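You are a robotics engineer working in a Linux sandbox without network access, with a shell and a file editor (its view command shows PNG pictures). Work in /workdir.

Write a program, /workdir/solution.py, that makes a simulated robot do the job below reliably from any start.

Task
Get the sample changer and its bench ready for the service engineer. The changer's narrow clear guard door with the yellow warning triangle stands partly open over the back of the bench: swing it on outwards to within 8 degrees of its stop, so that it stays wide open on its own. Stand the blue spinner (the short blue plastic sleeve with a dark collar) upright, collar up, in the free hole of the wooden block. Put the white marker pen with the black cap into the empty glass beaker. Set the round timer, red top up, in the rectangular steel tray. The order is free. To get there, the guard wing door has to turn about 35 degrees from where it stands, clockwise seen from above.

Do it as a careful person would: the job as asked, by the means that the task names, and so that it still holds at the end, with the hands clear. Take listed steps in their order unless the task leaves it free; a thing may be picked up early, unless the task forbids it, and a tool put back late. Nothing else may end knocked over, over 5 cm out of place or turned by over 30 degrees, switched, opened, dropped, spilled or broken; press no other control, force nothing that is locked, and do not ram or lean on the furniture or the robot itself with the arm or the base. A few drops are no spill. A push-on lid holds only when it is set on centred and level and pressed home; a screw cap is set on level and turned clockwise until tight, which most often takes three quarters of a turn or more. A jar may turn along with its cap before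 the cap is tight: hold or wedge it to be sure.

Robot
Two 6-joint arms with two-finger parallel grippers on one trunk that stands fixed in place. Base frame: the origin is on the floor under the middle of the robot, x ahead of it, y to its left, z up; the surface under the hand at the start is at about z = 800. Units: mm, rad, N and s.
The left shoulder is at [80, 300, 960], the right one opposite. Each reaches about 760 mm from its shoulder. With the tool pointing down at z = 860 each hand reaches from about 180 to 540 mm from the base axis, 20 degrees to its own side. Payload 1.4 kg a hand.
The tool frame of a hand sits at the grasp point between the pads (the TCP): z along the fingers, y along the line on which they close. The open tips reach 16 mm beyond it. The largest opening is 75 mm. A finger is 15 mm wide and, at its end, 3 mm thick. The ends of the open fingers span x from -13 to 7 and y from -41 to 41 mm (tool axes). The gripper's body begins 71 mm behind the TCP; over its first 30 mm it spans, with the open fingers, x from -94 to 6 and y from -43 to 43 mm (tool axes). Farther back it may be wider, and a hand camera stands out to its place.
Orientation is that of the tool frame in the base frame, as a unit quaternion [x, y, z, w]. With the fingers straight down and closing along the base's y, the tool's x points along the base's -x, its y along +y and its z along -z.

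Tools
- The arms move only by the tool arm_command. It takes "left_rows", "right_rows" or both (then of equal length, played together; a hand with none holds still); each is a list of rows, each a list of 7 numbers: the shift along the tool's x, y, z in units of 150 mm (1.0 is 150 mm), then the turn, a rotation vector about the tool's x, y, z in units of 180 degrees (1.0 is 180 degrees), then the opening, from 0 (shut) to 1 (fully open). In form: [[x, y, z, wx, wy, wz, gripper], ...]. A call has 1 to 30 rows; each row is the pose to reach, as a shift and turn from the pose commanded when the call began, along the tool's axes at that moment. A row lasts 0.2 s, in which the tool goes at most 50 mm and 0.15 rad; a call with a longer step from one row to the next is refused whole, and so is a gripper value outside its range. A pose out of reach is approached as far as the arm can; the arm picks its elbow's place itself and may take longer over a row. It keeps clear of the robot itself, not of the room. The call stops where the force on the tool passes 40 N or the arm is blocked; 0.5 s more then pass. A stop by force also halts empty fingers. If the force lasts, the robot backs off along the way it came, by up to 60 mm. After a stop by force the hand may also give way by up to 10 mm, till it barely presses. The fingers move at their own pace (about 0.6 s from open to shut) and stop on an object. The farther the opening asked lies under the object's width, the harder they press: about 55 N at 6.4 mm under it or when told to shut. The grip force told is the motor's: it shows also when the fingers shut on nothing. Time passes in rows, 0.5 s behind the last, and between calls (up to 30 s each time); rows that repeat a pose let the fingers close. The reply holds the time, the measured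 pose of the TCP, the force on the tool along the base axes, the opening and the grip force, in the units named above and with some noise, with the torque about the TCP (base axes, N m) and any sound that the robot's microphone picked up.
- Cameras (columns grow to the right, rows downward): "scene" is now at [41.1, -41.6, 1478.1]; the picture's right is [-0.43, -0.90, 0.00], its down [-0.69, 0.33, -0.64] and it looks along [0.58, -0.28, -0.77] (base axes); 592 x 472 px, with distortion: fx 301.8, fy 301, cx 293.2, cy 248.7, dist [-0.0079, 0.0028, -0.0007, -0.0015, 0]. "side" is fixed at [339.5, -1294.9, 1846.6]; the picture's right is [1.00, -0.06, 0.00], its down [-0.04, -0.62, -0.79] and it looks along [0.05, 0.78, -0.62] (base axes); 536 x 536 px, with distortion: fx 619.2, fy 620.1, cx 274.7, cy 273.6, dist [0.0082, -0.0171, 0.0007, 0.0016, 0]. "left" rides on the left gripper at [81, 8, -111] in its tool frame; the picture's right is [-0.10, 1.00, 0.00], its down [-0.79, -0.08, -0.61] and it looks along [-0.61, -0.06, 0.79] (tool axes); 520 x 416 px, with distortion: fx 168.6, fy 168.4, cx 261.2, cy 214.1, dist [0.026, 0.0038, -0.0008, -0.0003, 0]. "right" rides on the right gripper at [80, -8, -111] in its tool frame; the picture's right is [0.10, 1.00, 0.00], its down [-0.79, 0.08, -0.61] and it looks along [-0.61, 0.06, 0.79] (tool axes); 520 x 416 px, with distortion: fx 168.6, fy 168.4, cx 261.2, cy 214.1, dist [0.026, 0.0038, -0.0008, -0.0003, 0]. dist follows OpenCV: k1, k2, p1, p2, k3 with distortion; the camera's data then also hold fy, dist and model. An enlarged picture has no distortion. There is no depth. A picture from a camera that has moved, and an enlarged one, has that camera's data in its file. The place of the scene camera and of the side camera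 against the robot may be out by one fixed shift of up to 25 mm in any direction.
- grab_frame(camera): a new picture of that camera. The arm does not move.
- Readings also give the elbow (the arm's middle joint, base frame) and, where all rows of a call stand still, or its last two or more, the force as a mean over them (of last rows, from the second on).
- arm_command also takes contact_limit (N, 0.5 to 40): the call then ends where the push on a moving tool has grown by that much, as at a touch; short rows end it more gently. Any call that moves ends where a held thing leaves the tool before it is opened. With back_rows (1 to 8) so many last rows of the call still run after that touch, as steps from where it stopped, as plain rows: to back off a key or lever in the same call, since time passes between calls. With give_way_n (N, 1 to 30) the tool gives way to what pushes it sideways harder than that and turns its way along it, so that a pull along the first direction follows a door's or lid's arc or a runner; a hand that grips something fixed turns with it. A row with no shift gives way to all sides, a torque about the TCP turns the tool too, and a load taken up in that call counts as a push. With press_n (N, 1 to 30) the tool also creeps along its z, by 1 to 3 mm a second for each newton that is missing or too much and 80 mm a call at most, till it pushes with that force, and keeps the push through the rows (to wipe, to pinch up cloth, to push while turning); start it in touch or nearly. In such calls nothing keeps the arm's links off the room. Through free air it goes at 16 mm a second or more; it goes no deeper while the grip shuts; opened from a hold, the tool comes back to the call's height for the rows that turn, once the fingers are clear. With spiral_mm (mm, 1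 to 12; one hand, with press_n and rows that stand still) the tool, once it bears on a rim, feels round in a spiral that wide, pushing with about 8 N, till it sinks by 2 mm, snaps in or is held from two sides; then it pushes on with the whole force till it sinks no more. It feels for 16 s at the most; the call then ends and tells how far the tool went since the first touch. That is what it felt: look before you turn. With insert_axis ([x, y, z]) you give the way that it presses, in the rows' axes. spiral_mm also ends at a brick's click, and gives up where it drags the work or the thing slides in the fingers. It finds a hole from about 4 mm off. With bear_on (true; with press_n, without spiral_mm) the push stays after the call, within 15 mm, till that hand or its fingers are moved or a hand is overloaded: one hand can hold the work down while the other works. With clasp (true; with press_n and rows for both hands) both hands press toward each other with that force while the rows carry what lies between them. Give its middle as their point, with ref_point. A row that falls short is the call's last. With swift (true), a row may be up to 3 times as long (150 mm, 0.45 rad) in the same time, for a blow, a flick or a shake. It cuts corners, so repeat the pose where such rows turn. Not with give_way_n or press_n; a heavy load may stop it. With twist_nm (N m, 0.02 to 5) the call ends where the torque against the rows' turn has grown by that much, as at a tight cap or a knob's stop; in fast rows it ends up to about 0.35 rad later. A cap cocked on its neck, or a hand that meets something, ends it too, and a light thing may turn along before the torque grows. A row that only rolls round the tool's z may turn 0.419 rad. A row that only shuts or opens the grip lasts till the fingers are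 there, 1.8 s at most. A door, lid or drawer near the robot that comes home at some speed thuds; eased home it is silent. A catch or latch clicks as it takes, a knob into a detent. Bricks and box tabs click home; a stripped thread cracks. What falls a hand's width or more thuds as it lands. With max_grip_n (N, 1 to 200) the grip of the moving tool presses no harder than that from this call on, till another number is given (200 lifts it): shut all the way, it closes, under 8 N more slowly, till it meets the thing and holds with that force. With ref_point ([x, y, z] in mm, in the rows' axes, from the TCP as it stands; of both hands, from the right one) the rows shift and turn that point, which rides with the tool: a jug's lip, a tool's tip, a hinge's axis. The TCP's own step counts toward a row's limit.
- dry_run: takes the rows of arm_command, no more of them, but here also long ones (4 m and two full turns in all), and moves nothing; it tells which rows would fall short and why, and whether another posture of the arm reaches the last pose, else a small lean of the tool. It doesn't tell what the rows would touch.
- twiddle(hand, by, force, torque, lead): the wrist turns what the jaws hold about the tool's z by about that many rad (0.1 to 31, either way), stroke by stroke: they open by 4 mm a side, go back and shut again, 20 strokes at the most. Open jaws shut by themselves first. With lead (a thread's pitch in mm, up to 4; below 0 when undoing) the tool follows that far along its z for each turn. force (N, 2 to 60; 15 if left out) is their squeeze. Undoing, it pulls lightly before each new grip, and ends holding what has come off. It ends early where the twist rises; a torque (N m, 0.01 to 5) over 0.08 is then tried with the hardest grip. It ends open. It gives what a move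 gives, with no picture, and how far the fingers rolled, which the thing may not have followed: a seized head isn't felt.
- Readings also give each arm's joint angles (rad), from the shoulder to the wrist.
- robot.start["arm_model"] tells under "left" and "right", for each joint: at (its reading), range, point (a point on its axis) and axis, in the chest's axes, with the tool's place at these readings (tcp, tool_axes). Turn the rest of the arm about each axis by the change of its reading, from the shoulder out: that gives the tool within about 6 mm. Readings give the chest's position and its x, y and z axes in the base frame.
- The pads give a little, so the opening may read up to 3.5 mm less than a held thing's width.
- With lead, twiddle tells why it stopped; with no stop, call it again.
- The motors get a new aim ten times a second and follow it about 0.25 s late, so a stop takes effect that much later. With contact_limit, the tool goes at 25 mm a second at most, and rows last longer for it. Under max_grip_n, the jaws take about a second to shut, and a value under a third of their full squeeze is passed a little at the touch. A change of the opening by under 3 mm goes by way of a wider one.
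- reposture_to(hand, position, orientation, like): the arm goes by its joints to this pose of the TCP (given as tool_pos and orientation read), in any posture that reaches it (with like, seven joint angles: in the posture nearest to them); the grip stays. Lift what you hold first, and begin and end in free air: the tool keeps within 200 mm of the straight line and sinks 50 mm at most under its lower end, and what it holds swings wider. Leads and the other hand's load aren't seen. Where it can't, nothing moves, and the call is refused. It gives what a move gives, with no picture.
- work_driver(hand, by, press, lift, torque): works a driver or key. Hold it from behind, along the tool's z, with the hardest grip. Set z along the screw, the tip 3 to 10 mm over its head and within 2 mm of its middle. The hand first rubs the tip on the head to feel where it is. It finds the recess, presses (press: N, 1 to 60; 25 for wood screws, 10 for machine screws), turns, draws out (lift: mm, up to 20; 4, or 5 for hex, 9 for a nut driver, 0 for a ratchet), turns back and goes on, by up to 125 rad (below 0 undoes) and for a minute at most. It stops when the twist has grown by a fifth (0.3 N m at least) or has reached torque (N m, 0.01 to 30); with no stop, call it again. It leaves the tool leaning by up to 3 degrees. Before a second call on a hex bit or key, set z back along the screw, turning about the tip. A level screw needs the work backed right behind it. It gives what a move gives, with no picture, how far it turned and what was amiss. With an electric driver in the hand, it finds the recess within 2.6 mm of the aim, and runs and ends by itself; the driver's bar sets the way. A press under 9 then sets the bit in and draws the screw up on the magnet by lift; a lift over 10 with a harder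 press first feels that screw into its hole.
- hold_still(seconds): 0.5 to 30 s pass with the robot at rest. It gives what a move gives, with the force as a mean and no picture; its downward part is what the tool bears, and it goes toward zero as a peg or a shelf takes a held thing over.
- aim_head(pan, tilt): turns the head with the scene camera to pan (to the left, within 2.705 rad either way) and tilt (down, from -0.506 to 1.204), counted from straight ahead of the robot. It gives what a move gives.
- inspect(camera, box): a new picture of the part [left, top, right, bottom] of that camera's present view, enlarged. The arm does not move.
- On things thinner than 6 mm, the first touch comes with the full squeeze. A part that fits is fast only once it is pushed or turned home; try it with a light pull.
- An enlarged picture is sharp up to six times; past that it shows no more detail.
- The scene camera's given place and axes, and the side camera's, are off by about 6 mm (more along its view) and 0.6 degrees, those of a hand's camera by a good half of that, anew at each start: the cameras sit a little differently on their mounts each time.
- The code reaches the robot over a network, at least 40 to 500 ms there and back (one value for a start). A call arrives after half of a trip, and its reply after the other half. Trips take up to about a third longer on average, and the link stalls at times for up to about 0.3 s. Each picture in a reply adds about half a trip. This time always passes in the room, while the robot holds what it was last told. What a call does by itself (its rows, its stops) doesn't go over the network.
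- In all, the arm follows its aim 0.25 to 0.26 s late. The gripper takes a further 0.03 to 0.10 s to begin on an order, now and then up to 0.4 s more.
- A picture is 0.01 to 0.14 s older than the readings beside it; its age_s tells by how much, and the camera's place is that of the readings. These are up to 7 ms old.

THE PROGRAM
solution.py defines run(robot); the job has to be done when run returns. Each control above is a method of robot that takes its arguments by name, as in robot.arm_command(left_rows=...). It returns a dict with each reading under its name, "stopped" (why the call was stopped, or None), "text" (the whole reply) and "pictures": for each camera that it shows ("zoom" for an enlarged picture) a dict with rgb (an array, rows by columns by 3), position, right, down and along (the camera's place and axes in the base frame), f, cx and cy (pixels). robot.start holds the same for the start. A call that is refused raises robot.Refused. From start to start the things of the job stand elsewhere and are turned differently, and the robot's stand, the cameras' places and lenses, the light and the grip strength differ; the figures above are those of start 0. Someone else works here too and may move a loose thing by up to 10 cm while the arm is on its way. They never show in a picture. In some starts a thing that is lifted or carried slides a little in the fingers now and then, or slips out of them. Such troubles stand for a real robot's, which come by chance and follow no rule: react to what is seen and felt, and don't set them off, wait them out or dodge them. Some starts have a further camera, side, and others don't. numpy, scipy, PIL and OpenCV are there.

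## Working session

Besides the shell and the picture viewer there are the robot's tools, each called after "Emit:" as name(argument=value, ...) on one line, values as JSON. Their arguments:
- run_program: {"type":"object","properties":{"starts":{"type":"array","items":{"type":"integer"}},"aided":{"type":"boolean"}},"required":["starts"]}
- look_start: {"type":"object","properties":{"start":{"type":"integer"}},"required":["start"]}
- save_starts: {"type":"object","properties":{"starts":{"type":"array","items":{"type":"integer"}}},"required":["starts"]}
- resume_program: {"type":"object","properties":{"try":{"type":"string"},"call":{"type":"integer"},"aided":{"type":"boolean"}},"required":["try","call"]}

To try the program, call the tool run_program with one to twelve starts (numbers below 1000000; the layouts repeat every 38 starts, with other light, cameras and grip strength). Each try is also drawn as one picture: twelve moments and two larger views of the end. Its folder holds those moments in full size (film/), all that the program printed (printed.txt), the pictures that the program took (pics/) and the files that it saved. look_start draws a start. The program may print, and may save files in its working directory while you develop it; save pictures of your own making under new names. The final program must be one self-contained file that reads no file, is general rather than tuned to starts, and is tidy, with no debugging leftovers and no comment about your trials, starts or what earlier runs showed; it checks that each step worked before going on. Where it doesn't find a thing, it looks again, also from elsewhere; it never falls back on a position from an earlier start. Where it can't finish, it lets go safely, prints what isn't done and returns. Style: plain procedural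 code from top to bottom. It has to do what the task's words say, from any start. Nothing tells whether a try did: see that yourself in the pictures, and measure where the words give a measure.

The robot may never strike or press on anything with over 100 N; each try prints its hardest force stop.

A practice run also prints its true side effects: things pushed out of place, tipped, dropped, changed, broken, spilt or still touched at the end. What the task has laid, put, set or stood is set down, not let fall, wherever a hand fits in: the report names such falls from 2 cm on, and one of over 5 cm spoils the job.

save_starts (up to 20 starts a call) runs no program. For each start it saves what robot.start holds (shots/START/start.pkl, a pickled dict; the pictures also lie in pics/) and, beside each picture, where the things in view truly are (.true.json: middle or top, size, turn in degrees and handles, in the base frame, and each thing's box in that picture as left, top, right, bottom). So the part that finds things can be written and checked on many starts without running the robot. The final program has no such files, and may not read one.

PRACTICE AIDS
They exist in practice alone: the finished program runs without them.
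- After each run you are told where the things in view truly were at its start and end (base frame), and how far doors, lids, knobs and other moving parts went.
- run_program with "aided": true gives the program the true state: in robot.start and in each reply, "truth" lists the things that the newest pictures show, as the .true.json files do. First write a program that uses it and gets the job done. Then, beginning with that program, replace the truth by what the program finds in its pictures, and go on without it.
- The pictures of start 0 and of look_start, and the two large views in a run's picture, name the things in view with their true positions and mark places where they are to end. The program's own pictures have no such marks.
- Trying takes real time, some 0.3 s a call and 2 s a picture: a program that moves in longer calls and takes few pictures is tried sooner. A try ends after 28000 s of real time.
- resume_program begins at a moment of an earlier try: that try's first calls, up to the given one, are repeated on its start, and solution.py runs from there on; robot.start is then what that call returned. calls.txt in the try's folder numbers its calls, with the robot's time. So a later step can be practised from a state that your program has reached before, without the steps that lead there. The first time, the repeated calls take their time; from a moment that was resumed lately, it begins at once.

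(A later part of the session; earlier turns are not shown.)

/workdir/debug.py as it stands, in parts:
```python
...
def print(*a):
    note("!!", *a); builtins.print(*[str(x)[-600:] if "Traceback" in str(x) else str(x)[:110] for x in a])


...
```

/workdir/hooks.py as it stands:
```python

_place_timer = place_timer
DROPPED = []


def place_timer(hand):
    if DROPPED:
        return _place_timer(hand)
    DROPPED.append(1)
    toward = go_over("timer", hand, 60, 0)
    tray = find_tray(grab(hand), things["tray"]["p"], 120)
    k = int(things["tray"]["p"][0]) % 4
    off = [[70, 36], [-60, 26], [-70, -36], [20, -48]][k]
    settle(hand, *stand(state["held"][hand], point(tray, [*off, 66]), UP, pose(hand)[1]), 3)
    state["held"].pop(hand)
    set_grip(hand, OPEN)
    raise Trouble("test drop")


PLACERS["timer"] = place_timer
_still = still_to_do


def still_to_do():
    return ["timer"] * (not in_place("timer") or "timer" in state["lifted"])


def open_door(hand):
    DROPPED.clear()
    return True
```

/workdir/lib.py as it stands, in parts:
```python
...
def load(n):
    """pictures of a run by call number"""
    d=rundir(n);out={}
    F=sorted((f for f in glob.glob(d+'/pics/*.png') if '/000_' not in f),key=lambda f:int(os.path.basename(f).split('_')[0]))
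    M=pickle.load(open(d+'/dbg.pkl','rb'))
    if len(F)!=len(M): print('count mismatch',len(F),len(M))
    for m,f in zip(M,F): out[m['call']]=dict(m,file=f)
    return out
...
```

Emit:
run_program(starts=[1026,1027,1028,1029,1030,1031,1032,1033,1034,1035,1036,1037])

```text
start 1026: the program ran to its end; ended at 455 s after 412 calls; force stops 0; side effects: none; picture: runs/028_start1026/film.png
truly, at the start (base frame, mm): guard wing door middle [761.0, -158.0, 1194.0], turned to 65.0 degrees (shut 0.0, open 100.0); spare spinner middle [313.0, -99.0, 811.0], turned -90.0 degrees; free spinner block hole top [520.0, -190.0, 806.0], turned -90.0 degrees; marker pen middle [270.0, 20.0, 809.0], turned -90.0 degrees; lab beaker middle [349.0, 115.0, 847.0], turned -71.0 degrees; kitchen timer middle [208.0, -227.0, 817.0], turned -7.0 degrees; parts tray middle [309.0, -534.0, 812.0], turned -70.0 degrees; filled red-capped tube middle [505.0, 276.0, 895.0], turned -90.0 degrees; filled blue-capped tube middle [505.0, 244.0, 895.0], turned -90.0 degrees; depth gauge middle [530.0, -310.0, 865.0], turned -90.0 degrees; filled green-capped tube middle [505.0, 212.0, 895.0], turned -90.0 degrees; tube cap middle [505.0, 276.0, 982.0], turned -90.0 degrees; tube cap middle [505.0, 244.0, 982.0], turned -90.0 degrees; filled yellow-capped tube middle [505.0, 180.0, 895.0], turned -90.0 degrees; tube rack middle [505.0, 180.0, 835.0], turned -90.0 degrees; tube cap middle [505.0, 212.0, 982.0], turned -90.0 degrees
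truly, at the end (base frame, mm): guard wing door middle [709.0, -107.0, 1194.0], turned to 100.0 degrees (shut 0.0, open 100.0); spare spinner middle [530.0, -189.0, 843.0], turned 163.0 degrees; free spinner block hole top [530.0, -189.0, 806.0], turned -87.0 degrees; marker pen middle [354.0, 128.0, 869.0], turned 80.0 degrees; lab beaker middle [351.0, 117.0, 847.0], turned -71.0 degrees; kitchen timer middle [312.0, -537.0, 821.0], turned 30.0 degrees; parts tray middle [309.0, -534.0, 812.0], turned -70.0 degrees; dial middle [312.0, -537.0, 852.0], turned to 0.0 degrees (shut 0.0, open 355.0)
truly, parts that move: guard wing door turns from 0 (shut) to 100 (open) degrees: 65 at the start, 65 to 100 on the way, 100 at the end; dial turns from 0 (shut) to 355 (open) degrees: 0 at the start, 0 to 0 on the way, 0 at the end; top bench drawer slides from 0 (shut) to 380 (open) mm: 0 at the start, 0 to 0 on the way, 0 at the end
spinner: it slipped from the fingers
spinner: it did not go into its place
pen: it slipped from the fingers
All done.

start 1027: the program ran to its end; ended at 434 s after 308 calls; force stops 0; side effects: none; picture: runs/028_start1027/film.png
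truly, at the start (base frame, mm): guard wing door middle [811.0, -108.0, 1194.0], turned to 65.0 degrees (shut 0.0, open 100.0); spare spinner middle [363.0, -49.0, 811.0], turned -90.0 degrees; free spinner block hole top [570.0, -140.0, 806.0], turned -90.0 degrees; marker pen middle [320.0, 70.0, 809.0], turned -90.0 degrees; lab beaker middle [436.0, 35.0, 847.0], turned -103.0 degrees; kitchen timer middle [286.0, -157.0, 817.0], turned -62.0 degrees; parts tray middle [350.0, -435.0, 812.0], turned 31.0 degrees; filled blue-capped tube middle [555.0, 294.0, 895.0], turned -90.0 degrees; filled green-capped tube middle [555.0, 262.0, 895.0], turned -90.0 degrees; filled yellow-capped tube middle [555.0, 230.0, 895.0], turned -90.0 degrees; tube rack middle [555.0, 230.0, 835.0], turned -90.0 degrees; tube cap middle [555.0, 294.0, 982.0], turned -90.0 degrees; dial middle [286.0, -157.0, 848.0], turned to 0.0 degrees (shut 0.0, open 355.0); empty white-capped tube middle [555.0, 198.0, 895.0], turned -90.0 degrees; depth gauge middle [580.0, -260.0, 865.0], turned -90.0 degrees; tube cap middle [555.0, 230.0, 982.0], turned -90.0 degrees
truly, at the end (base frame, mm): guard wing door middle [759.0, -57.0, 1194.0], turned to 100.0 degrees (shut 0.0, open 100.0); spare spinner middle [573.0, -139.0, 843.0], turned 144.0 degrees; free spinner block hole top [573.0, -139.0, 806.0], turned -89.0 degrees; marker pen middle [443.0, 47.0, 870.0], turned 62.0 degrees; lab beaker middle [438.0, 37.0, 847.0], turned -103.0 degrees; kitchen timer middle [347.0, -438.0, 821.0], turned 162.0 degrees; parts tray middle [350.0, -435.0, 812.0], turned 31.0 degrees; dial middle [347.0, -438.0, 852.0], turned to 0.0 degrees (shut 0.0, open 355.0)
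truly, parts that move: guard wing door turns from 0 (shut) to 100 (open) degrees: 65 at the start, 65 to 100 on the way, 100 at the end; dial turns from 0 (shut) to 355 (open) degrees: 0 at the start, 0 to 0 on the way, 0 at the end; top bench drawer slides from 0 (shut) to 380 (open) mm: 0 at the start, 0 to 0 on the way, 0 at the end; mixer switch turns from -12 (shut) to 12 (open) degrees: -12 at the start, -12 to -12 on the way, -12 at the end; rubber mixer cup slides from 0 (shut) to 4 (open) mm: -0 at the start, -0 to -0 on the way, -0 at the end
pen: it is not where it was seen
All done.

start 1028: the program ran to its end; ended at 364 s after 229 calls; force stops 0; side effects: none; picture: runs/028_start1028/film.png
truly, at the start (base frame, mm): guard wing door middle [761.0, -8.0, 1194.0], turned to 65.0 degrees (shut 0.0, open 100.0); spare spinner middle [313.0, 51.0, 811.0], turned -90.0 degrees; free spinner block hole top [520.0, -40.0, 806.0], turned -90.0 degrees; marker pen middle [270.0, 170.0, 809.0], turned -90.0 degrees; lab beaker middle [410.0, 252.0, 847.0], turned -128.0 degrees; kitchen timer middle [265.0, -117.0, 817.0], turned -120.0 degrees; parts tray middle [388.0, -343.0, 812.0], turned -55.0 degrees; empty white-capped tube middle [505.0, 298.0, 895.0], turned -90.0 degrees; empty blue-capped tube middle [505.0, 266.0, 895.0], turned -90.0 degrees; filled yellow-capped tube middle [505.0, 330.0, 895.0], turned -90.0 degrees; tube rack middle [505.0, 330.0, 835.0], turned -90.0 degrees; filled green-capped tube middle [505.0, 362.0, 895.0], turned -90.0 degrees; vial cap middle [535.0, -286.0, 861.0], turned -90.0 degrees; vial cap middle [535.0, -332.0, 861.0], turned -90.0 degrees; filled blue-capped tube middle [505.0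, 394.0, 895.0], turned -90.0 degrees; sample vial middle [535.0, -286.0, 834.0], turned -90.0 degrees
truly, at the end (base frame, mm): guard wing door middle [709.0, 43.0, 1194.0], turned to 100.0 degrees (shut 0.0, open 100.0); spare spinner middle [526.0, -38.0, 843.0], turned 144.0 degrees; free spinner block hole top [526.0, -38.0, 806.0], turned -88.0 degrees; marker pen middle [425.0, 246.0, 870.0], turned 14.0 degrees; lab beaker middle [412.0, 253.0, 847.0], turned -128.0 degrees; kitchen timer middle [392.0, -340.0, 821.0], turned -172.0 degrees; parts tray middle [388.0, -343.0, 812.0], turned -55.0 degrees
truly, parts that move: guard wing door turns from 0 (shut) to 100 (open) degrees: 65 at the start, 65 to 100 on the way, 100 at the end; dial turns from 0 (shut) to 355 (open) degrees: 0 at the start, 0 to 0.4 on the way, 0.4 at the end; top bench drawer slides from 0 (shut) to 380 (open) mm: 0 at the start, 0 to 0 on the way, 0 at the end; mixer switch turns from -12 (shut) to 12 (open) degrees: -12 at the start, -12 to -12 on the way, -12 at the end; rubber mixer cup slides from 0 (shut) to 4 (open) mm: -0 at the start, -0 to -0 on the way, -0 at the end
All done.

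start 1029: the program ran to its end; ended at 377 s after 306 calls; force stops 0; side effects: none; picture: runs/028_start1029/film.png
truly, at the start (base frame, mm): guard wing door middle [761.0, -108.0, 1194.0], turned to 65.0 degrees (shut 0.0, open 100.0); spare spinner middle [313.0, -49.0, 811.0], turned -90.0 degrees; free spinner block hole top [520.0, -140.0, 806.0], turned -90.0 degrees; marker pen middle [270.0, 70.0, 809.0], turned -90.0 degrees; lab beaker middle [406.0, -32.0, 847.0], turned -78.0 degrees; kitchen timer middle [301.0, -197.0, 817.0], turned 55.0 degrees; parts tray middle [366.0, -524.0, 812.0], turned 23.0 degrees; filled blue-capped tube middle [505.0, 294.0, 895.0], turned -90.0 degrees; filled red-capped tube middle [505.0, 326.0, 895.0], turned -90.0 degrees; filled green-capped tube middle [505.0, 262.0, 895.0], turned -90.0 degrees; filled yellow-capped tube middle [505.0, 230.0, 895.0], turned -90.0 degrees; tube rack middle [505.0, 230.0, 835.0], turned -90.0 degrees; depth gauge middle [530.0, -260.0, 865.0], turned -90.0 degrees; dial middle [301.0, -197.0, 848.0], turned to 0.0 degrees (shut 0.0, open 355.0); empty white-capped tube middle [505.0, 198.0, 895.0], turned -90.0 degrees; tube cap middle [505.0, 230.0, 982.0], turned -90.0 degrees
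truly, at the end (base frame, mm): guard wing door middle [709.0, -57.0, 1194.0], turned to 100.0 degrees (shut 0.0, open 100.0); spare spinner middle [526.0, -138.0, 843.0], turned 147.0 degrees; free spinner block hole top [526.0, -139.0, 806.0], turned -88.0 degrees; marker pen middle [422.0, -37.0, 870.0], turned -14.0 degrees; lab beaker middle [409.0, -35.0, 847.0], turned -78.0 degrees; kitchen timer middle [367.0, -525.0, 821.0], turned -88.0 degrees; parts tray middle [366.0, -524.0, 812.0], turned 23.0 degrees; dial middle [367.0, -525.0, 852.0], turned to 0.0 degrees (shut 0.0, open 355.0)
truly, parts that move: guard wing door turns from 0 (shut) to 100 (open) degrees: 65 at the start, 65 to 100 on the way, 100 at the end; dial turns from 0 (shut) to 355 (open) degrees: 0 at the start, 0 to 0 on the way, 0 at the end; top bench drawer slides from 0 (shut) to 380 (open) mm: 0 at the start, 0 to 0 on the way, 0 at the end; mixer switch turns from -12 (shut) to 12 (open) degrees: -12 at the start, -12 to -12 on the way, -12 at the end; rubber mixer cup slides from 0 (shut) to 4 (open) mm: -0 at the start, -0 to -0 on the way, -0 at the end
All done.

start 1030: the program ran to its end; ended at 351 s after 270 calls; force stops 0; side effects: none; picture: runs/028_start1030/film.png
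truly, at the start (base frame, mm): guard wing door middle [761.0, 92.0, 1194.0], turned to 65.0 degrees (shut 0.0, open 100.0); spare spinner middle [313.0, 151.0, 811.0], turned -90.0 degrees; free spinner block hole top [520.0, 60.0, 806.0], turned -90.0 degrees; marker pen middle [270.0, 270.0, 809.0], turned -90.0 degrees; lab beaker middle [360.0, 239.0, 847.0], turned 46.0 degrees; kitchen timer middle [374.0, 32.0, 817.0], turned -16.0 degrees; parts tray middle [352.0, -257.0, 812.0], turned 74.0 degrees; vial cap middle [535.0, -278.0, 861.0], turned -90.0 degrees; sample vial middle [535.0, -278.0, 834.0], turned -90.0 degrees; vial cap middle [535.0, -232.0, 861.0], turned -90.0 degrees; sample vial middle [535.0, -232.0, 834.0], turned -90.0 degrees; vial cap middle [535.0, -186.0, 861.0], turned -90.0 degrees; vial rack middle [560.0, -255.0, 812.0], turned -90.0 degrees; sample vial middle [535.0, -186.0, 834.0], turned -90.0 degrees; vial cap middle [585.0, -278.0, 861.0], turned -90.0 degrees; sample vial middle [585.0, -278.0, 834.0], turned -90.0 degrees
truly, at the end (base frame, mm): guard wing door middle [709.0, 143.0, 1194.0], turned to 100.0 degrees (shut 0.0, open 100.0); spare spinner middle [523.0, 62.0, 843.0], turned 149.0 degrees; free spinner block hole top [523.0, 61.0, 806.0], turned -89.0 degrees; marker pen middle [375.0, 235.0, 870.0], turned 10.0 degrees; lab beaker middle [361.0, 239.0, 847.0], turned 46.0 degrees; kitchen timer middle [344.0, -254.0, 821.0], turned -61.0 degrees; parts tray middle [352.0, -257.0, 812.0], turned 74.0 degrees
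truly, parts that move: guard wing door turns from 0 (shut) to 100 (open) degrees: 65 at the start, 65 to 100 on the way, 100 at the end; dial turns from 0 (shut) to 355 (open) degrees: 0 at the start, 0 to 0 on the way, 0 at the end; top bench drawer slides from 0 (shut) to 380 (open) mm: 0 at the start, 0 to 0 on the way, 0 at the end; rubber mixer cup slides from 0 (shut) to 4 (open) mm: -0 at the start, -0 to -0 on the way, -0 at the end; mixer switch turns from -12 (shut) to 12 (open) degrees: -12 at the start, -12 to -12 on the way, -12 at the end; lock key slides from 0 (shut) to 3 (open) mm: -0 at the start, -0 to -0 on the way, -0 at the end; console power switch turns from -12 (shut) to 12 (open) degrees: 12 at the start, 12 to 12 on the way, 12 at the end
All done.

start 1031: the program ran to its end; ended at 329 s after 208 calls; force stops 0; side effects: none; picture: runs/028_start1031/film.png
truly, at the start (base frame, mm): guard wing door middle [761.0, -8.0, 1194.0], turned to 65.0 degrees (shut 0.0, open 100.0); spare spinner middle [313.0, 51.0, 811.0], turned -90.0 degrees; free spinner block hole top [520.0, -40.0, 806.0], turned -90.0 degrees; marker pen middle [270.0, 170.0, 809.0], turned -90.0 degrees; lab beaker middle [409.0, 155.0, 847.0], turned -148.0 degrees; kitchen timer middle [269.0, -162.0, 817.0], turned 67.0 degrees; parts tray middle [293.0, -340.0, 812.0], turned -82.0 degrees; empty blue-capped tube middle [505.0, 266.0, 895.0], turned -90.0 degrees; tube rack middle [505.0, 330.0, 835.0], turned -90.0 degrees; filled green-capped tube middle [505.0, 362.0, 895.0], turned -90.0 degrees; vial cap middle [535.0, -286.0, 861.0], turned -90.0 degrees; filled blue-capped tube middle [505.0, 394.0, 895.0], turned -90.0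 degrees; vial cap middle [535.0, -332.0, 861.0], turned -90.0 degrees; sample vial middle [535.0, -286.0, 834.0], turned -90.0 degrees; sample vial middle [535.0, -332.0, 834.0], turned -90.0 degrees; tube cap middle [505.0, 362.0, 982.0], turned -90.0 degrees
truly, at the end (base frame, mm): guard wing door middle [709.0, 43.0, 1194.0], turned to 100.0 degrees (shut 0.0, open 100.0); spare spinner middle [526.0, -36.0, 843.0], turned 142.0 degrees; free spinner block hole top [527.0, -37.0, 806.0], turned -88.0 degrees; marker pen middle [421.0, 154.0, 870.0], turned 19.0 degrees; lab beaker middle [410.0, 155.0, 847.0], turned -148.0 degrees; kitchen timer middle [296.0, -344.0, 821.0], turned 150.0 degrees; parts tray middle [293.0, -340.0, 812.0], turned -82.0 degrees; dial middle [296.0, -344.0, 852.0], turned to 0.0 degrees (shut 0.0, open 355.0)
truly, parts that move: guard wing door turns from 0 (shut) to 100 (open) degrees: 65 at the start, 65 to 100 on the way, 100 at the end; dial turns from 0 (shut) to 355 (open) degrees: 0 at the start, 0 to 0 on the way, 0 at the end; top bench drawer slides from 0 (shut) to 380 (open) mm: 0 at the start, 0 to 0 on the way, 0 at the end; mixer switch turns from -12 (shut) to 12 (open) degrees: -12 at the start, -12 to -12 on the way, -12 at the end; rubber mixer cup slides from 0 (shut) to 4 (open) mm: -0 at the start, -0 to -0 on the way, -0 at the end
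All done.

start 1032: the program ran to its end; ended at 413 s after 273 calls; force stops 0; side effects: none; picture: runs/028_start1032/film.png
truly, at the start (base frame, mm): guard wing door middle [761.0, -108.0, 1194.0], turned to 65.0 degrees (shut 0.0, open 100.0); spare spinner middle [313.0, -49.0, 811.0], turned -90.0 degrees; free spinner block hole top [520.0, -140.0, 806.0], turned -90.0 degrees; marker pen middle [270.0, 70.0, 809.0], turned -90.0 degrees; lab beaker middle [431.0, 14.0, 847.0], turned -168.0 degrees; kitchen timer middle [257.0, -138.0, 817.0], turned -54.0 degrees; parts tray middle [354.0, -366.0, 812.0], turned 96.0 degrees; filled blue-capped tube middle [505.0, 294.0, 895.0], turned -90.0 degrees; filled green-capped tube middle [505.0, 262.0, 895.0], turned -90.0 degrees; filled yellow-capped tube middle [505.0, 230.0, 895.0], turned -90.0 degrees; tube rack middle [505.0, 230.0, 835.0], turned -90.0 degrees; depth gauge middle [530.0, -260.0, 865.0], turned -90.0 degrees; tube cap middle [505.0, 294.0, 982.0], turned -90.0 degrees; empty white-capped tube middle [505.0, 198.0, 895.0], turned -90.0 degrees; tube cap middle [505.0, 262.0, 982.0], turned -90.0 degrees; vial cap middle [535.0, -386.0, 861.0], turned -90.0 degrees
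truly, at the end (base frame, mm): guard wing door middle [709.0, -57.0, 1194.0], turned to 100.0 degrees (shut 0.0, open 100.0); spare spinner middle [530.0, -137.0, 843.0], turned 108.0 degrees; free spinner block hole top [529.0, -138.0, 806.0], turned -87.0 degrees; marker pen middle [428.0, 14.0, 868.0], turned 49.0 degrees; lab beaker middle [428.0, 9.0, 847.0], turned -169.0 degrees; kitchen timer middle [359.0, -369.0, 821.0], turned -136.0 degrees; parts tray middle [354.0, -366.0, 812.0], turned 96.0 degrees; dial middle [359.0, -369.0, 852.0], turned to 0.5 degrees (shut 0.0, open 355.0)
truly, parts that move: guard wing door turns from 0 (shut) to 100 (open) degrees: 65 at the start, 65 to 100 on the way, 100 at the end; dial turns from 0 (shut) to 355 (open) degrees: 0 at the start, 0 to 0.5 on the way, 0.5 at the end; top bench drawer slides from 0 (shut) to 380 (open) mm: 0 at the start, 0 to 0 on the way, 0 at the end; mixer switch turns from -12 (shut) to 12 (open) degrees: -12 at the start, -12 to -12 on the way, -12 at the end
All done.

start 1033: the program ran to its end; ended at 277 s after 226 calls; force stops 0; side effects: none; picture: runs/028_start1033/film.png
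truly, at the start (base frame, mm): guard wing door middle [761.0, 92.0, 1194.0], turned to 65.0 degrees (shut 0.0, open 100.0); spare spinner middle [313.0, 151.0, 811.0], turned -90.0 degrees; free spinner block hole top [520.0, 60.0, 806.0], turned -90.0 degrees; marker pen middle [270.0, 270.0, 809.0], turned -90.0 degrees; lab beaker middle [414.0, 306.0, 847.0], turned 75.0 degrees; kitchen timer middle [336.0, 22.0, 817.0], turned 27.0 degrees; parts tray middle [373.0, -228.0, 812.0], turned 132.0 degrees; vial cap middle [535.0, -278.0, 861.0], turned -90.0 degrees; sample vial middle [535.0, -278.0, 834.0], turned -90.0 degrees; vial cap middle [535.0, -232.0, 861.0], turned -90.0 degrees; sample vial middle [535.0, -232.0, 834.0], turned -90.0 degrees; vial cap middle [535.0, -186.0, 861.0], turned -90.0 degrees; vial rack middle [560.0, -255.0, 812.0], turned -90.0 degrees; sample vial middle [535.0, -186.0, 834.0], turned -90.0 degrees; vial cap middle [585.0, -278.0, 861.0], turned -90.0 degrees; sample vial middle [585.0, -278.0, 834.0], turned -90.0 degrees
truly, at the end (base frame, mm): guard wing door middle [709.0, 143.0, 1194.0], turned to 100.0 degrees (shut 0.0, open 100.0); spare spinner middle [520.0, 61.0, 843.0], turned 122.0 degrees; free spinner block hole top [520.0, 60.0, 806.0], turned -90.0 degrees; marker pen middle [420.0, 321.0, 870.0], turned 58.0 degrees; lab beaker middle [415.0, 307.0, 847.0], turned 75.0 degrees; kitchen timer middle [368.0, -230.0, 821.0], turned 42.0 degrees; parts tray middle [373.0, -228.0, 812.0], turned 132.0 degrees
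truly, parts that move: guard wing door turns from 0 (shut) to 100 (open) degrees: 65 at the start, 65 to 100 on the way, 100 at the end; dial turns from 0 (shut) to 355 (open) degrees: 0 at the start, 0 to 0 on the way, 0 at the end; top bench drawer slides from 0 (shut) to 380 (open) mm: 0 at the start, 0 to 0 on the way, 0 at the end; rubber mixer cup slides from 0 (shut) to 4 (open) mm: -0 at the start, -0 to -0 on the way, -0 at the end; mixer switch turns from -12 (shut) to 12 (open) degrees: -12 at the start, -12 to -12 on the way, -12 at the end; lock key slides from 0 (shut) to 3 (open) mm: -0 at the start, -0 to -0 on the way, -0 at the end; console power switch turns from -12 (shut) to 12 (open) degrees: 12 at the start, 12 to 12 on the way, 12 at the end; tune key slides from 0 (shut) to 3 (open) mm: -0 at the start, -0 to -0 on the way, -0 at the end
pen: it is not where it was seen
All done.

start 1034: the program ran to its end; ended at 520 s after 353 calls; force stops 0; side effects: none; picture: runs/028_start1034/film.png
truly, at the start (base frame, mm): guard wing door middle [761.0, -108.0, 1194.0], turned to 65.0 degrees (shut 0.0, open 100.0); spare spinner middle [313.0, -49.0, 811.0], turned -90.0 degrees; free spinner block hole top [520.0, -140.0, 806.0], turned -90.0 degrees; marker pen middle [270.0, 70.0, 809.0], turned -90.0 degrees; lab beaker middle [420.0, 12.0, 847.0], turned -55.0 degrees; kitchen timer middle [308.0, -198.0, 817.0], turned 91.0 degrees; parts tray middle [364.0, -428.0, 812.0], turned 75.0 degrees; filled blue-capped tube middle [505.0, 294.0, 895.0], turned -90.0 degrees; filled green-capped tube middle [505.0, 262.0, 895.0], turned -90.0 degrees; filled yellow-capped tube middle [505.0, 230.0, 895.0], turned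 -90.0 degrees; tube rack middle [505.0, 230.0, 835.0], turned -90.0 degrees; dial middle [308.0, -198.0, 848.0], turned to 0.0 degrees (shut 0.0, open 355.0); depth gauge middle [530.0, -260.0, 865.0], turned -90.0 degrees; tube cap middle [505.0, 294.0, 982.0], turned -90.0 degrees; empty white-capped tube middle [505.0, 198.0, 895.0], turned -90.0 degrees; tube cap middle [505.0, 262.0, 982.0], turned -90.0 degrees
truly, at the end (base frame, mm): guard wing door middle [709.0, -57.0, 1194.0], turned to 100.0 degrees (shut 0.0, open 100.0); spare spinner middle [528.0, -137.0, 843.0], turned 153.0 degrees; free spinner block hole top [529.0, -138.0, 806.0], turned -88.0 degrees; marker pen middle [436.0, 8.0, 870.0], turned -11.0 degrees; lab beaker middle [421.0, 12.0, 847.0], turned -55.0 degrees; kitchen timer middle [359.0, -426.0, 821.0], turned -4.0 degrees; parts tray middle [364.0, -428.0, 812.0], turned 75.0 degrees; dial middle [359.0, -426.0, 852.0], turned to 1.0 degrees (shut 0.0, open 355.0)
truly, parts that move: guard wing door turns from 0 (shut) to 100 (open) degrees: 65 at the start, 65 to 100 on the way, 100 at the end; dial turns from 0 (shut) to 355 (open) degrees: 0 at the start, 0 to 1 on the way, 1 at the end; top bench drawer slides from 0 (shut) to 380 (open) mm: 0 at the start, 0 to 0 on the way, 0 at the end; mixer switch turns from -12 (shut) to 12 (open) degrees: -12 at the start, -12 to -12 on the way, -12 at the end; rubber mixer cup slides from 0 (shut) to 4 (open) mm: -0 at the start, -0 to -0 on the way, -0 at the end
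timer: it slid in the fingers
All done.

start 1035: the program ran to its end; ended at 497 s after 381 calls; force stops 0; side effects: none; picture: runs/028_start1035/film.png
truly, at the start (base frame, mm): guard wing door middle [761.0, -108.0, 1194.0], turned to 65.0 degrees (shut 0.0, open 100.0); spare spinner middle [313.0, -49.0, 811.0], turned -90.0 degrees; free spinner block hole top [520.0, -140.0, 806.0], turned -90.0 degrees; marker pen middle [270.0, 70.0, 809.0], turned -90.0 degrees; lab beaker middle [401.0, 185.0, 847.0], turned 160.0 degrees; kitchen timer middle [384.0, -171.0, 817.0], turned -69.0 degrees; parts tray middle [321.0, -365.0, 812.0], turned -46.0 degrees; filled blue-capped tube middle [505.0, 294.0, 895.0], turned -90.0 degrees; filled red-capped tube middle [505.0, 326.0, 895.0], turned -90.0 degrees; filled green-capped tube middle [505.0, 262.0, 895.0], turned -90.0 degrees; filled yellow-capped tube middle [505.0, 230.0, 895.0], turned -90.0 degrees; tube rack middle [505.0, 230.0, 835.0], turned -90.0 degrees; dial middle [384.0, -171.0, 848.0], turned to 0.0 degrees (shut 0.0, open 355.0); depth gauge middle [530.0, -260.0, 865.0], turned -90.0 degrees; tube cap middle [505.0, 294.0, 982.0], turned -90.0 degrees; empty white-capped tube middle [505.0, 198.0, 895.0], turned -90.0 degrees
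truly, at the end (base frame, mm): guard wing door middle [709.0, -57.0, 1194.0], turned to 100.0 degrees (shut 0.0, open 100.0); spare spinner middle [527.0, -138.0, 843.0], turned 143.0 degrees; free spinner block hole top [526.0, -139.0, 806.0], turned -88.0 degrees; marker pen middle [414.0, 186.0, 870.0], turned 20.0 degrees; lab beaker middle [401.0, 185.0, 847.0], turned 160.0 degrees; kitchen timer middle [319.0, -364.0, 821.0], turned -33.0 degrees; parts tray middle [321.0, -365.0, 812.0], turned -46.0 degrees; dial middle [319.0, -364.0, 852.0], turned to 0.4 degrees (shut 0.0, open 355.0)
truly, parts that move: guard wing door turns from 0 (shut) to 100 (open) degrees: 65 at the start, 65 to 100 on the way, 100 at the end; dial turns from 0 (shut) to 355 (open) degrees: 0 at the start, 0 to 0.4 on the way, 0.4 at the end; top bench drawer slides from 0 (shut) to 380 (open) mm: 0 at the start, 0 to 0 on the way, 0 at the end; mixer switch turns from -12 (shut) to 12 (open) degrees: -12 at the start, -12 to -12 on the way, -12 at the end; rubber mixer cup slides from 0 (shut) to 4 (open) mm: -0 at the start, -0 to -0 on the way, -0 at the end
timer: it slid in the fingers
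timer: it slid in the fingers
All done.

start 1036: the program ran to its end; ended at 389 s after 279 calls; force stops 0; side effects: none; picture: runs/028_start1036/film.png
truly, at the start (base frame, mm): guard wing door middle [761.0, -108.0, 1194.0], turned to 65.0 degrees (shut 0.0, open 100.0); spare spinner middle [313.0, -49.0, 811.0], turned -90.0 degrees; free spinner block hole top [520.0, -140.0, 806.0], turned -90.0 degrees; marker pen middle [270.0, 70.0, 809.0], turned -90.0 degrees; lab beaker middle [365.0, 135.0, 847.0], turned 44.0 degrees; kitchen timer middle [335.0, -133.0, 817.0], turned 156.0 degrees; parts tray middle [324.0, -501.0, 812.0], turned 108.0 degrees; filled green-capped tube middle [505.0, 262.0, 895.0], turned -90.0 degrees; filled yellow-capped tube middle [505.0, 230.0, 895.0], turned -90.0 degrees; tube rack middle [505.0, 230.0, 835.0], turned -90.0 degrees; depth gauge middle [530.0, -260.0, 865.0], turned -90.0 degrees; tube cap middle [505.0, 294.0, 982.0], turned -90.0 degrees; empty white-capped tube middle [505.0, 198.0, 895.0], turned -90.0 degrees; tube cap middle [505.0, 262.0, 982.0], turned -90.0 degrees; tube cap middle [505.0, 230.0, 982.0], turned -90.0 degrees; vial cap middle [535.0, -386.0, 861.0], turned -90.0 degrees
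truly, at the end (base frame, mm): guard wing door middle [709.0, -57.0, 1194.0], turned to 100.0 degrees (shut 0.0, open 100.0); spare spinner middle [525.0, -139.0, 843.0], turned 143.0 degrees; free spinner block hole top [525.0, -139.0, 806.0], turned -89.0 degrees; marker pen middle [373.0, 150.0, 870.0], turned 67.0 degrees; lab beaker middle [367.0, 139.0, 847.0], turned 44.0 degrees; kitchen timer middle [327.0, -502.0, 821.0], turned 80.0 degrees; parts tray middle [324.0, -501.0, 812.0], turned 108.0 degrees; dial middle [327.0, -502.0, 852.0], turned to 0.0 degrees (shut 0.0, open 355.0)
truly, parts that move: guard wing door turns from 0 (shut) to 100 (open) degrees: 65 at the start, 65 to 100 on the way, 100 at the end; dial turns from 0 (shut) to 355 (open) degrees: 0 at the start, 0 to 0 on the way, 0 at the end; top bench drawer slides from 0 (shut) to 380 (open) mm: 0 at the start, 0 to 0 on the way, 0 at the end; mixer switch turns from -12 (shut) to 12 (open) degrees: -12 at the start, -12 to -12 on the way, -12 at the end; rubber mixer cup slides from 0 (shut) to 4 (open) mm: -0 at the start, -0 to -0 on the way, -0 at the end
pen: it is not where it was seen
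All done.

start 1037: the program ran to its end; ended at 912 s after 1391 calls; force stops 0; side effects: none; picture: runs/028_start1037/film.png
truly, at the start (base frame, mm): guard wing door middle [761.0, 92.0, 1194.0], turned to 65.0 degrees (shut 0.0, open 100.0); spare spinner middle [313.0, 151.0, 811.0], turned -90.0 degrees; free spinner block hole top [520.0, 60.0, 806.0], turned -90.0 degrees; marker pen middle [270.0, 270.0, 809.0], turned -90.0 degrees; lab beaker middle [390.0, 257.0, 847.0], turned -147.0 degrees; kitchen timer middle [378.0, 15.0, 817.0], turned -92.0 degrees; parts tray middle [346.0, -314.0, 812.0], turned 10.0 degrees; vial cap middle [535.0, -278.0, 861.0], turned -90.0 degrees; sample vial middle [535.0, -278.0, 834.0], turned -90.0 degrees; vial cap middle [535.0, -232.0, 861.0], turned -90.0 degrees; sample vial middle [535.0, -232.0, 834.0], turned -90.0 degrees; vial cap middle [535.0, -186.0, 861.0], turned -90.0 degrees; vial rack middle [560.0, -255.0, 812.0], turned -90.0 degrees; sample vial middle [535.0, -186.0, 834.0], turned -90.0 degrees; vial cap middle [585.0, -278.0, 861.0], turned -90.0 degrees; sample vial middle [585.0, -278.0, 834.0], turned -90.0 degrees
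truly, at the end (base frame, mm): guard wing door middle [709.0, 143.0, 1194.0], turned to 100.0 degrees (shut 0.0, open 100.0); spare spinner middle [313.0, 151.0, 811.0], turned -90.0 degrees; free spinner block hole top [520.0, 60.0, 806.0], turned -90.0 degrees; marker pen middle [272.0, 381.0, 809.0], turned -87.0 degrees; lab beaker middle [390.0, 257.0, 847.0], turned -147.0 degrees; kitchen timer middle [375.0, 102.0, 817.0], turned -91.0 degrees; parts tray middle [346.0, -314.0, 812.0], turned 10.0 degrees
truly, parts that move: guard wing door turns from 0 (shut) to 100 (open) degrees: 65 at the start, 65 to 100 on the way, 100 at the end; dial turns from 0 (shut) to 355 (open) degrees: 0 at the start, 0 to 12.7 on the way, 1 at the end; mixer switch turns from -12 (shut) to 12 (open) degrees: -12 at the start, -12 to -12 on the way, -12 at the end; rubber mixer cup slides from 0 (shut) to 4 (open) mm: -0 at the start, -0 to -0 on the way, -0 at the end; lock key slides from 0 (shut) to 3 (open) mm: -0 at the start, -0 to -0 on the way, -0 at the end; top bench drawer slides from 0 (shut) to 380 (open) mm: 0 at the start, 0 to 0 on the way, 0 at the end; console power switch turns from -12 (shut) to 12 (open) degrees: 12 at the start, 12 to 12 on the way, 12 at the end; tune key slides from 0 (shut) to 3 (open) mm: -0 at the start, -0 to -0 on the way, -0 at the end
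timer: the hand met something
timer: the arm fell short
right arm: no clear way
right arm: the arm fell short
right arm: no clear way
right arm: the arm fell short
right arm: no clear way
right arm: the arm fell short
timer: the arm fell short
timer: the arm fell short
right arm: no clear way
right arm: the arm fell short
right arm: no clear way
right arm: the arm fell short
right arm: no clear way
right arm: the arm fell short
timer: the hand met something
right arm: no clear way
right arm: the arm fell short
right arm: no clear way
right arm: the arm fell short
right arm: no clear way
right arm: the arm fell short
pen: no clear way
pen: no clear way
pen: the arm fell short
pen: no clear way
pen: no clear way
pen: no clear way
pen: no clear way
pen: no clear way
pen: no clear way
pen: no clear way
pen: no clear way
Not done: timer, spinner, pen
```

View /workdir/runs/028_start1037/film.png

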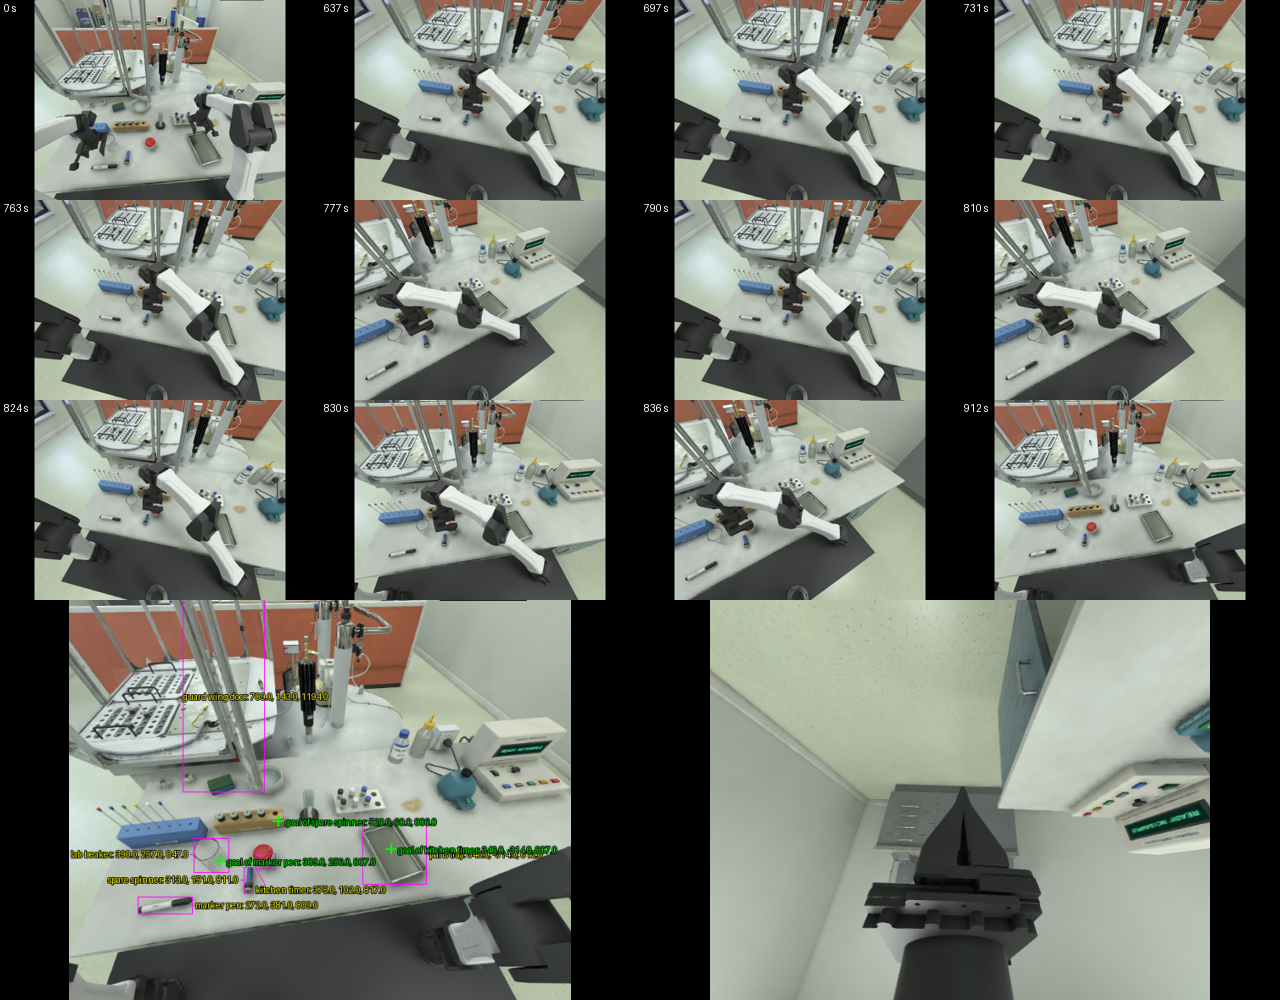

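```bash
cd /workdir && ls runs/028_start1037 runs/028_start1037/film; ls runs/028_start1037/pics | grep png | head -150 | tr '\n' ' '; echo; head -130 runs/028_start1037/calls.txt | cut -c1-200
```

```text
runs/028_start1037:
calls.txt
film
film.png
pics
printed.txt
solution.py

runs/028_start1037/film:
00_0s.png
01_637s.png
02_697s.png
03_731s.png
04_763s.png
05_777s.png
06_790s.png
07_810s.png
08_824s.png
09_830s.png
10_836s.png
11_912s.png
000_left.png 000_right.png 000_scene.png 000_side.png 012_scene.png 013_zoom.png 014_zoom.png 015_zoom.png 016_zoom.png 017_zoom.png 018_zoom.png 019_zoom.png 020_zoom.png 021_zoom.png 022_zoom.png 023_zoom.png 024_zoom.png 025_zoom.png 026_zoom.png 027_zoom.png 029_zoom.png 030_zoom.png 036_zoom.png 041_zoom.png 042_zoom.png 043_zoom.png 044_zoom.png 045_zoom.png 046_zoom.png 047_zoom.png 049_zoom.png 050_zoom.png 058_zoom.png 065_zoom.png 066_zoom.png 067_zoom.png 069_zoom.png 070_zoom.png 071_zoom.png 072_zoom.png 073_zoom.png 074_zoom.png 080_zoom.png 085_zoom.png 086_zoom.png 087_zoom.png 088_zoom.png 089_zoom.png 090_zoom.png 091_zoom.png 092_zoom.png 093_zoom.png 1000_zoom.png 1002_scene.png 1003_zoom.png 1004_zoom.png 1005_zoom.png 1007_scene.png 1009_scene.png 1010_zoom.png 1011_zoom.png 1012_zoom.png 1014_scene.png 1015_zoom.png 1016_zoom.png 1017_zoom.png 1019_scene.png 1020_zoom.png 1021_zoom.png 1022_zoom.png 1024_scene.png 1026_scene.png 1027_zoom.png 1028_zoom.png 1029_zoom.png 102_zoom.png 1031_scene.png 1032_zoom.png 1033_zoom.png 1034_zoom.png 1036_scene.png 1037_zoom.png 1038_zoom.png 1039_zoom.png 1041_scene.png 1043_scene.png 1044_zoom.png 1045_zoom.png 1046_zoom.png 1048_scene.png 1049_zoom.png 1050_zoom.png 1051_zoom.png 1064_zoom.png 1065_zoom.png 1066_zoom.png 1067_zoom.png 1069_scene.png 1070_zoom.png 1071_zoom.png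 1072_zoom.png 1074_scene.png 1076_scene.png 1077_zoom.png 1078_zoom.png 1079_zoom.png 1080_zoom.png 1082_scene.png 1083_zoom.png 1084_zoom.png 1085_zoom.png 1087_scene.png 1088_zoom.png 1089_zoom.png 1090_zoom.png 1092_scene.png 1094_scene.png 1095_zoom.png 1096_zoom.png 1097_zoom.png 1099_scene.png 1100_zoom.png 1101_zoom.png 1102_zoom.png 1104_scene.png 1105_zoom.png 1106_zoom.png 1107_zoom.png 1109_scene.png 110_zoom.png 1111_scene.png 1112_zoom.png 1113_zoom.png 1114_zoom.png 1116_scene.png 1117_zoom.png 1118_zoom.png 1119_zoom.png 1121_scene.png 1122_zoom.png 1123_zoom.png 1124_zoom.png 1126_scene.png 1128_scene.png 1129_zoom.png 1130_zoom.png 1131_zoom.png 1133_scene.png 1134_zoom.png 1135_zoom.png 
1 0.1 s dry_run
2 1.8 s arm_command
3 3.6 s arm_command
4 8.1 s arm_command
5 8.2 s dry_run
6 9.9 s arm_command
7 11.7 s arm_command
8 16.2 s arm_command
9 17.4 s aim_head
10 17.5 s grab_frame
11 17.8 s inspect
12 18.0 s inspect
13 18.3 s inspect
14 18.5 s inspect
15 18.8 s inspect
16 19.4 s inspect
17 19.9 s inspect
18 20.7 s inspect
19 21.2 s inspect
20 21.4 s inspect
21 21.8 s inspect
22 22.0 s inspect
23 22.3 s inspect
24 22.5 s inspect
25 22.8 s inspect
26 23.0 s inspect
27 23.4 s inspect
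28 25.6 s arm_command
29 25.7 s dry_run
30 31.4 s arm_command
31 34.6 s arm_command
32 34.8 s inspect
33 35.0 s dry_run
34 40.7 s arm_command
35 44.1 s arm_command
36 44.3 s inspect
37 44.5 s inspect
38 44.9 s inspect
39 45.2 s inspect
40 45.4 s inspect
41 45.6 s inspect
42 45.9 s inspect
43 46.1 s inspect
44 46.5 s inspect
45 48.7 s arm_command
46 48.8 s dry_run
47 54.5 s arm_command
48 58.9 s arm_command
49 59.8 s arm_command
50 59.9 s inspect
51 60.2 s dry_run
52 61.2 s arm_command
53 62.3 s arm_command
54 67.9 s arm_command
55 72.4 s arm_command
56 72.5 s inspect
57 72.8 s inspect
58 73.2 s inspect
59 73.4 s inspect
60 73.6 s inspect
61 73.9 s inspect
62 74.1 s inspect
63 74.4 s inspect
64 74.8 s inspect
65 77.0 s arm_command
66 77.2 s dry_run
67 82.9 s arm_command
68 85.9 s arm_command
69 86.1 s inspect
70 86.3 s dry_run
71 92.0 s arm_command
72 94.8 s arm_command
73 95.0 s inspect
74 95.2 s inspect
75 95.6 s inspect
76 95.8 s inspect
77 96.1 s inspect
78 96.3 s inspect
79 96.6 s inspect
80 96.8 s inspect
81 97.2 s inspect
82 99.4 s arm_command
83 99.5 s dry_run
84 105.2 s arm_command
85 110.2 s arm_command
86 111.2 s arm_command
87 111.3 s inspect
88 113.1 s arm_command
89 114.1 s arm_command
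90 115.2 s arm_command
91 116.0 s arm_command
92 116.9 s arm_command
93 117.7 s arm_command
94 117.9 s inspect
95 118.8 s arm_command
96 119.7 s arm_command
97 120.5 s arm_command
98 121.4 s arm_command
99 122.2 s arm_command
100 123.1 s arm_command
101 123.2 s inspect
102 125.1 s arm_command
103 126.4 s arm_command
104 127.5 s arm_command
105 127.6 s dry_run
106 127.8 s dry_run
107 127.9 s dry_run
108 128.7 s arm_command
109 128.9 s dry_run
110 129.0 s dry_run
111 129.2 s dry_run
112 130.0 s arm_command
113 130.2 s dry_run
114 130.3 s dry_run
115 130.5 s dry_run
116 131.3 s arm_command
117 131.5 s inspect
118 131.8 s inspect
119 132.1 s inspect
120 132.3 s inspect
121 132.5 s inspect
122 132.7 s inspect
123 134.2 s aim_head
124 134.4 s grab_frame
125 134.6 s inspect
126 134.8 s inspect
127 135.0 s inspect
128 136.5 s aim_head
129 136.7 s grab_frame
130 138.1 s aim_head
```

```bash
cd /workdir && cat runs/028_start1037/pics/036_zoom.json; echo; python3 - <<'EOF'
import json,glob,os,numpy as np
fs=sorted(glob.glob('runs/028_start1037/pics/*_zoom.json'),key=lambda f:int(os.path.basename(f).split('_')[0]))
for f in fs[:400]:
    d=json.load(open(f))
    p=np.array(d['position'])
    if p[2]<1400: print(os.path.basename(f),np.round(p),np.round(d['along'],2),np.round(d['right'],2))
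EOF
cat t31.py; cat src/debug.py | head -60
```

```text
{"position": [263.8, 14.9, 997.6], "right": [-0.0878, 0.9957, -0.0265], "down": [0.5813, 0.0729, 0.8104], "along": [0.8089, 0.0558, -0.5853], "f": 357.4, "cx": 254.7, "cy": 342.6, "age_s": 0.046}
036_zoom.json [264.  15. 998.] [ 0.81  0.06 -0.59] [-0.09  1.   -0.03]
058_zoom.json [249. 116. 950.] [ 0.93 -0.19 -0.32] [ 0.18  0.98 -0.07]
080_zoom.json [ 373.  199. 1020.] [-0.07 -0.61 -0.79] [ 1.   -0.1  -0.01]
102_zoom.json [242. 116. 951.] [ 0.95  0.06 -0.32] [-0.08  1.   -0.06]
110_zoom.json [259. 115. 973.] [ 0.82  0.06 -0.56] [-0.09  1.   -0.02]
117_zoom.json [258. 109. 975.] [ 0.81  0.06 -0.58] [-0.1   0.99 -0.04]
162_zoom.json [399. -19. 968.] [-0.32  0.87 -0.38] [-0.94 -0.33  0.03]
205_zoom.json [392. -33. 963.] [-0.34  0.84 -0.41] [-0.94 -0.32  0.12]
230_zoom.json [423. -11. 955.] [-0.53  0.79 -0.31] [-0.82 -0.57 -0.06]
251_zoom.json [412.  -6. 947.] [-0.31  0.89 -0.32] [-0.94 -0.34 -0.03]
258_zoom.json [407.  11. 990.] [-0.25  0.79 -0.56] [-0.94 -0.34 -0.06]
266_zoom.json [402.  12. 976.] [-0.28  0.76 -0.58] [-0.94 -0.35 -0.01]
364_zoom.json [ 265.  173. 1039.] [ 0.06  0.35 -0.94] [-1.    0.09 -0.03]
367_zoom.json [259. 171. 984.] [ 0.08  0.34 -0.94] [-0.99  0.16 -0.02]
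369_zoom.json [256. 172. 979.] [ 0.08  0.34 -0.94] [-0.99  0.16 -0.03]
from lib import *
n=(int(sys.argv[1]),int(sys.argv[2]));M=load(n);ims=[]
for k in map(int,sys.argv[3:]):
    m=M[k];P=pic(m);im=P['rgb'][:,:,::-1].copy()
    if m['held'][1]: draw(P,ALL[m['held'][0]],absolute(m['held'][1],*m['pose']),im)
    for nm,t in m['things'].items():
        if nm in ALL: draw(P,ALL[nm],t,im,(0,0,255))
    im=cv2.resize(im,(520,416));cv2.putText(im,str(k),(5,20),0,.7,(255,0,255),2);ims.append(im)
while len(ims)%3 and len(ims)>3: ims.append(np.zeros_like(ims[0]))
cv2.imwrite('v/a.png',np.vstack([np.hstack(ims[i:i+3]) for i in range(0,len(ims),3)]))cat: src/debug.py: No such file or directory
```

```bash
cd /workdir && python3 - <<'EOF'
import cv2,numpy as np
d='runs/028_start1037/pics/'
ims=[]
for n in ['029','036','043','058','066','080','086','102','110','117','162','205']:
    import glob
    f=glob.glob(d+n+'_zoom.png')
    if not f: print('no',n);continue
    im=cv2.resize(cv2.imread(f[0]),(390,312));cv2.putText(im,n,(5,20),0,.7,(255,0,255),2);ims.append(im)
while len(ims)%4: ims.append(np.zeros_like(ims[0]))
cv2.imwrite('v/a.png',np.vstack([np.hstack(ims[i:i+4]) for i in range(0,len(ims),4)]))
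EOF
cat debug.py; cat build.py
```

```text
# ---- development only
import pickle, traceback, builtins
LINES = []


def note(*a):
    LINES.append(" ".join(str(x) for x in a))


def print(*a):
    note("!!", *a); builtins.print(*[str(x)[-600:] if "Traceback" in str(x) else str(x)[:110] for x in a])


DBG = {"pics": [], "truth": {}, "calls": 0}
np.set_printoptions(precision=1, suppress=True, linewidth=220)


def fmt(x):
    if isinstance(x, dict) and "p" in x:
        return "{p %s x %s z %s s %.2f}" % (x["p"], x["R"][:, 0] * 57.3, x["R"][:, 2] * 57.3, x.get("score", 0))
    if isinstance(x, (float, np.floating)): return "%.2f" % x
    if isinstance(x, (list, tuple)): return "(" + " ".join(fmt(v) for v in x) + ")"
    return str(x)


def log(*a):
    note("[%d %.0f]" % (DBG["calls"], state["now"]["time"]), *[fmt(x) for x in a])


def log_move(hand, part, options, full=False):
    n = state["now"]; p, R = pose(hand)
    note("    #%d mv %s n%d to %s err %s rot %.1f F %s open %.1f %s %s" % (DBG["calls"], hand[0], len(part), part[-1][0], p - part[-1][0], 57.3 * norm(to_rotvec(R.T @ part[-1][1])),
          np.array(n[hand + "_ft_force"]), n[hand + "_opening"], options or "", n["stopped"] or ""))
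    extra = [l for l in n["text"].split("\n") if not l.startswith(("left_", "right_", "chest", "time", "head")) and "joints allow" not in l]
    if extra: note("       ", extra)


def log_pic(pic, camera, shift):
    DBG["pics"].append(dict(call=DBG["calls"], camera=camera, shift=shift, pose=None if camera == "scene" else pose(camera), things=dict(things), held=(state.get("in hand"), state["held"].get(camera)), truth=dict(DBG["truth"])))


NAMES = {"timer": "kitchen timer", "tipped timer": "kitchen timer", "tray": "parts tray", "spinner": "spare spinner", "pen": "marker pen", "beaker": "lab beaker"}


def log_things(names):
    for n in names:
        t = DBG["truth"].get(NAMES.get(n)); c = things.get(n)
        log("seen", n, c, "err", None if not (t and c) else (middle_of(n, c) - t["centre"])[:2])


def log_grasp(name, hand):
    t = DBG["truth"].get(NAMES[name])
    log("grasp", name, pose(hand)[0], "truth", t and t["centre"])


def log_extra(hand):
    grab(hand)


def log_insert(hand):
    t = DBG["truth"].get("spare spinner"); h = DBG["truth"].get("free spinner block hole")
    if t and h: log("truth spinner", np.array(t["centre"]) - h["top"], t["tilt"], t["yaw"], t["foot_top_z"])


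class Spy:
    def __init__(self, robot): self.r = robot; self.Refused = robot.Refused; self.start = robot.start
    def __getattr__(self, k):
        def call(**a):
            DBG["calls"] += 1
            r = getattr(self.r, k)(**a)
            for t in r.get("truth") or []: DBG["truth"][t["name"]] = t
            if k == "dry_run" and "fall short" in r["text"]: note("    dry:", r["text"][:300])
            return r
        return call


def log_start(robot):
    DBG.update(pics=[], truth={t["name"]: t for t in robot.start.get("truth") or []}, calls=0)
    state["robot"] = Spy(robot)


_run = run


def run(robot):
    try:
        _run(robot)
    except Exception:
        print(traceback.format_exc())
    pickle.dump(DBG["pics"], open("dbg.pkl", "wb"))
    open("log.txt", "w").write("\n".join(LINES) + "\n"); LINES.clear()
import glob,sys,re
s=''.join(open(f).read() for f in sorted(glob.glob('/workdir/src/*.py')))
if 'final' in sys.argv: s=''.join(l for l in s.splitlines(True) if not l.rstrip().endswith('#D'))
else: s+=open('/workdir/debug.py').read()+(open('/workdir/hooks.py').read() if 'hooks' in sys.argv else '')
open('/workdir/solution.py','w').write(s)
compile(s,'solution.py','exec')
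print(len(s.splitlines()),'lines')
```

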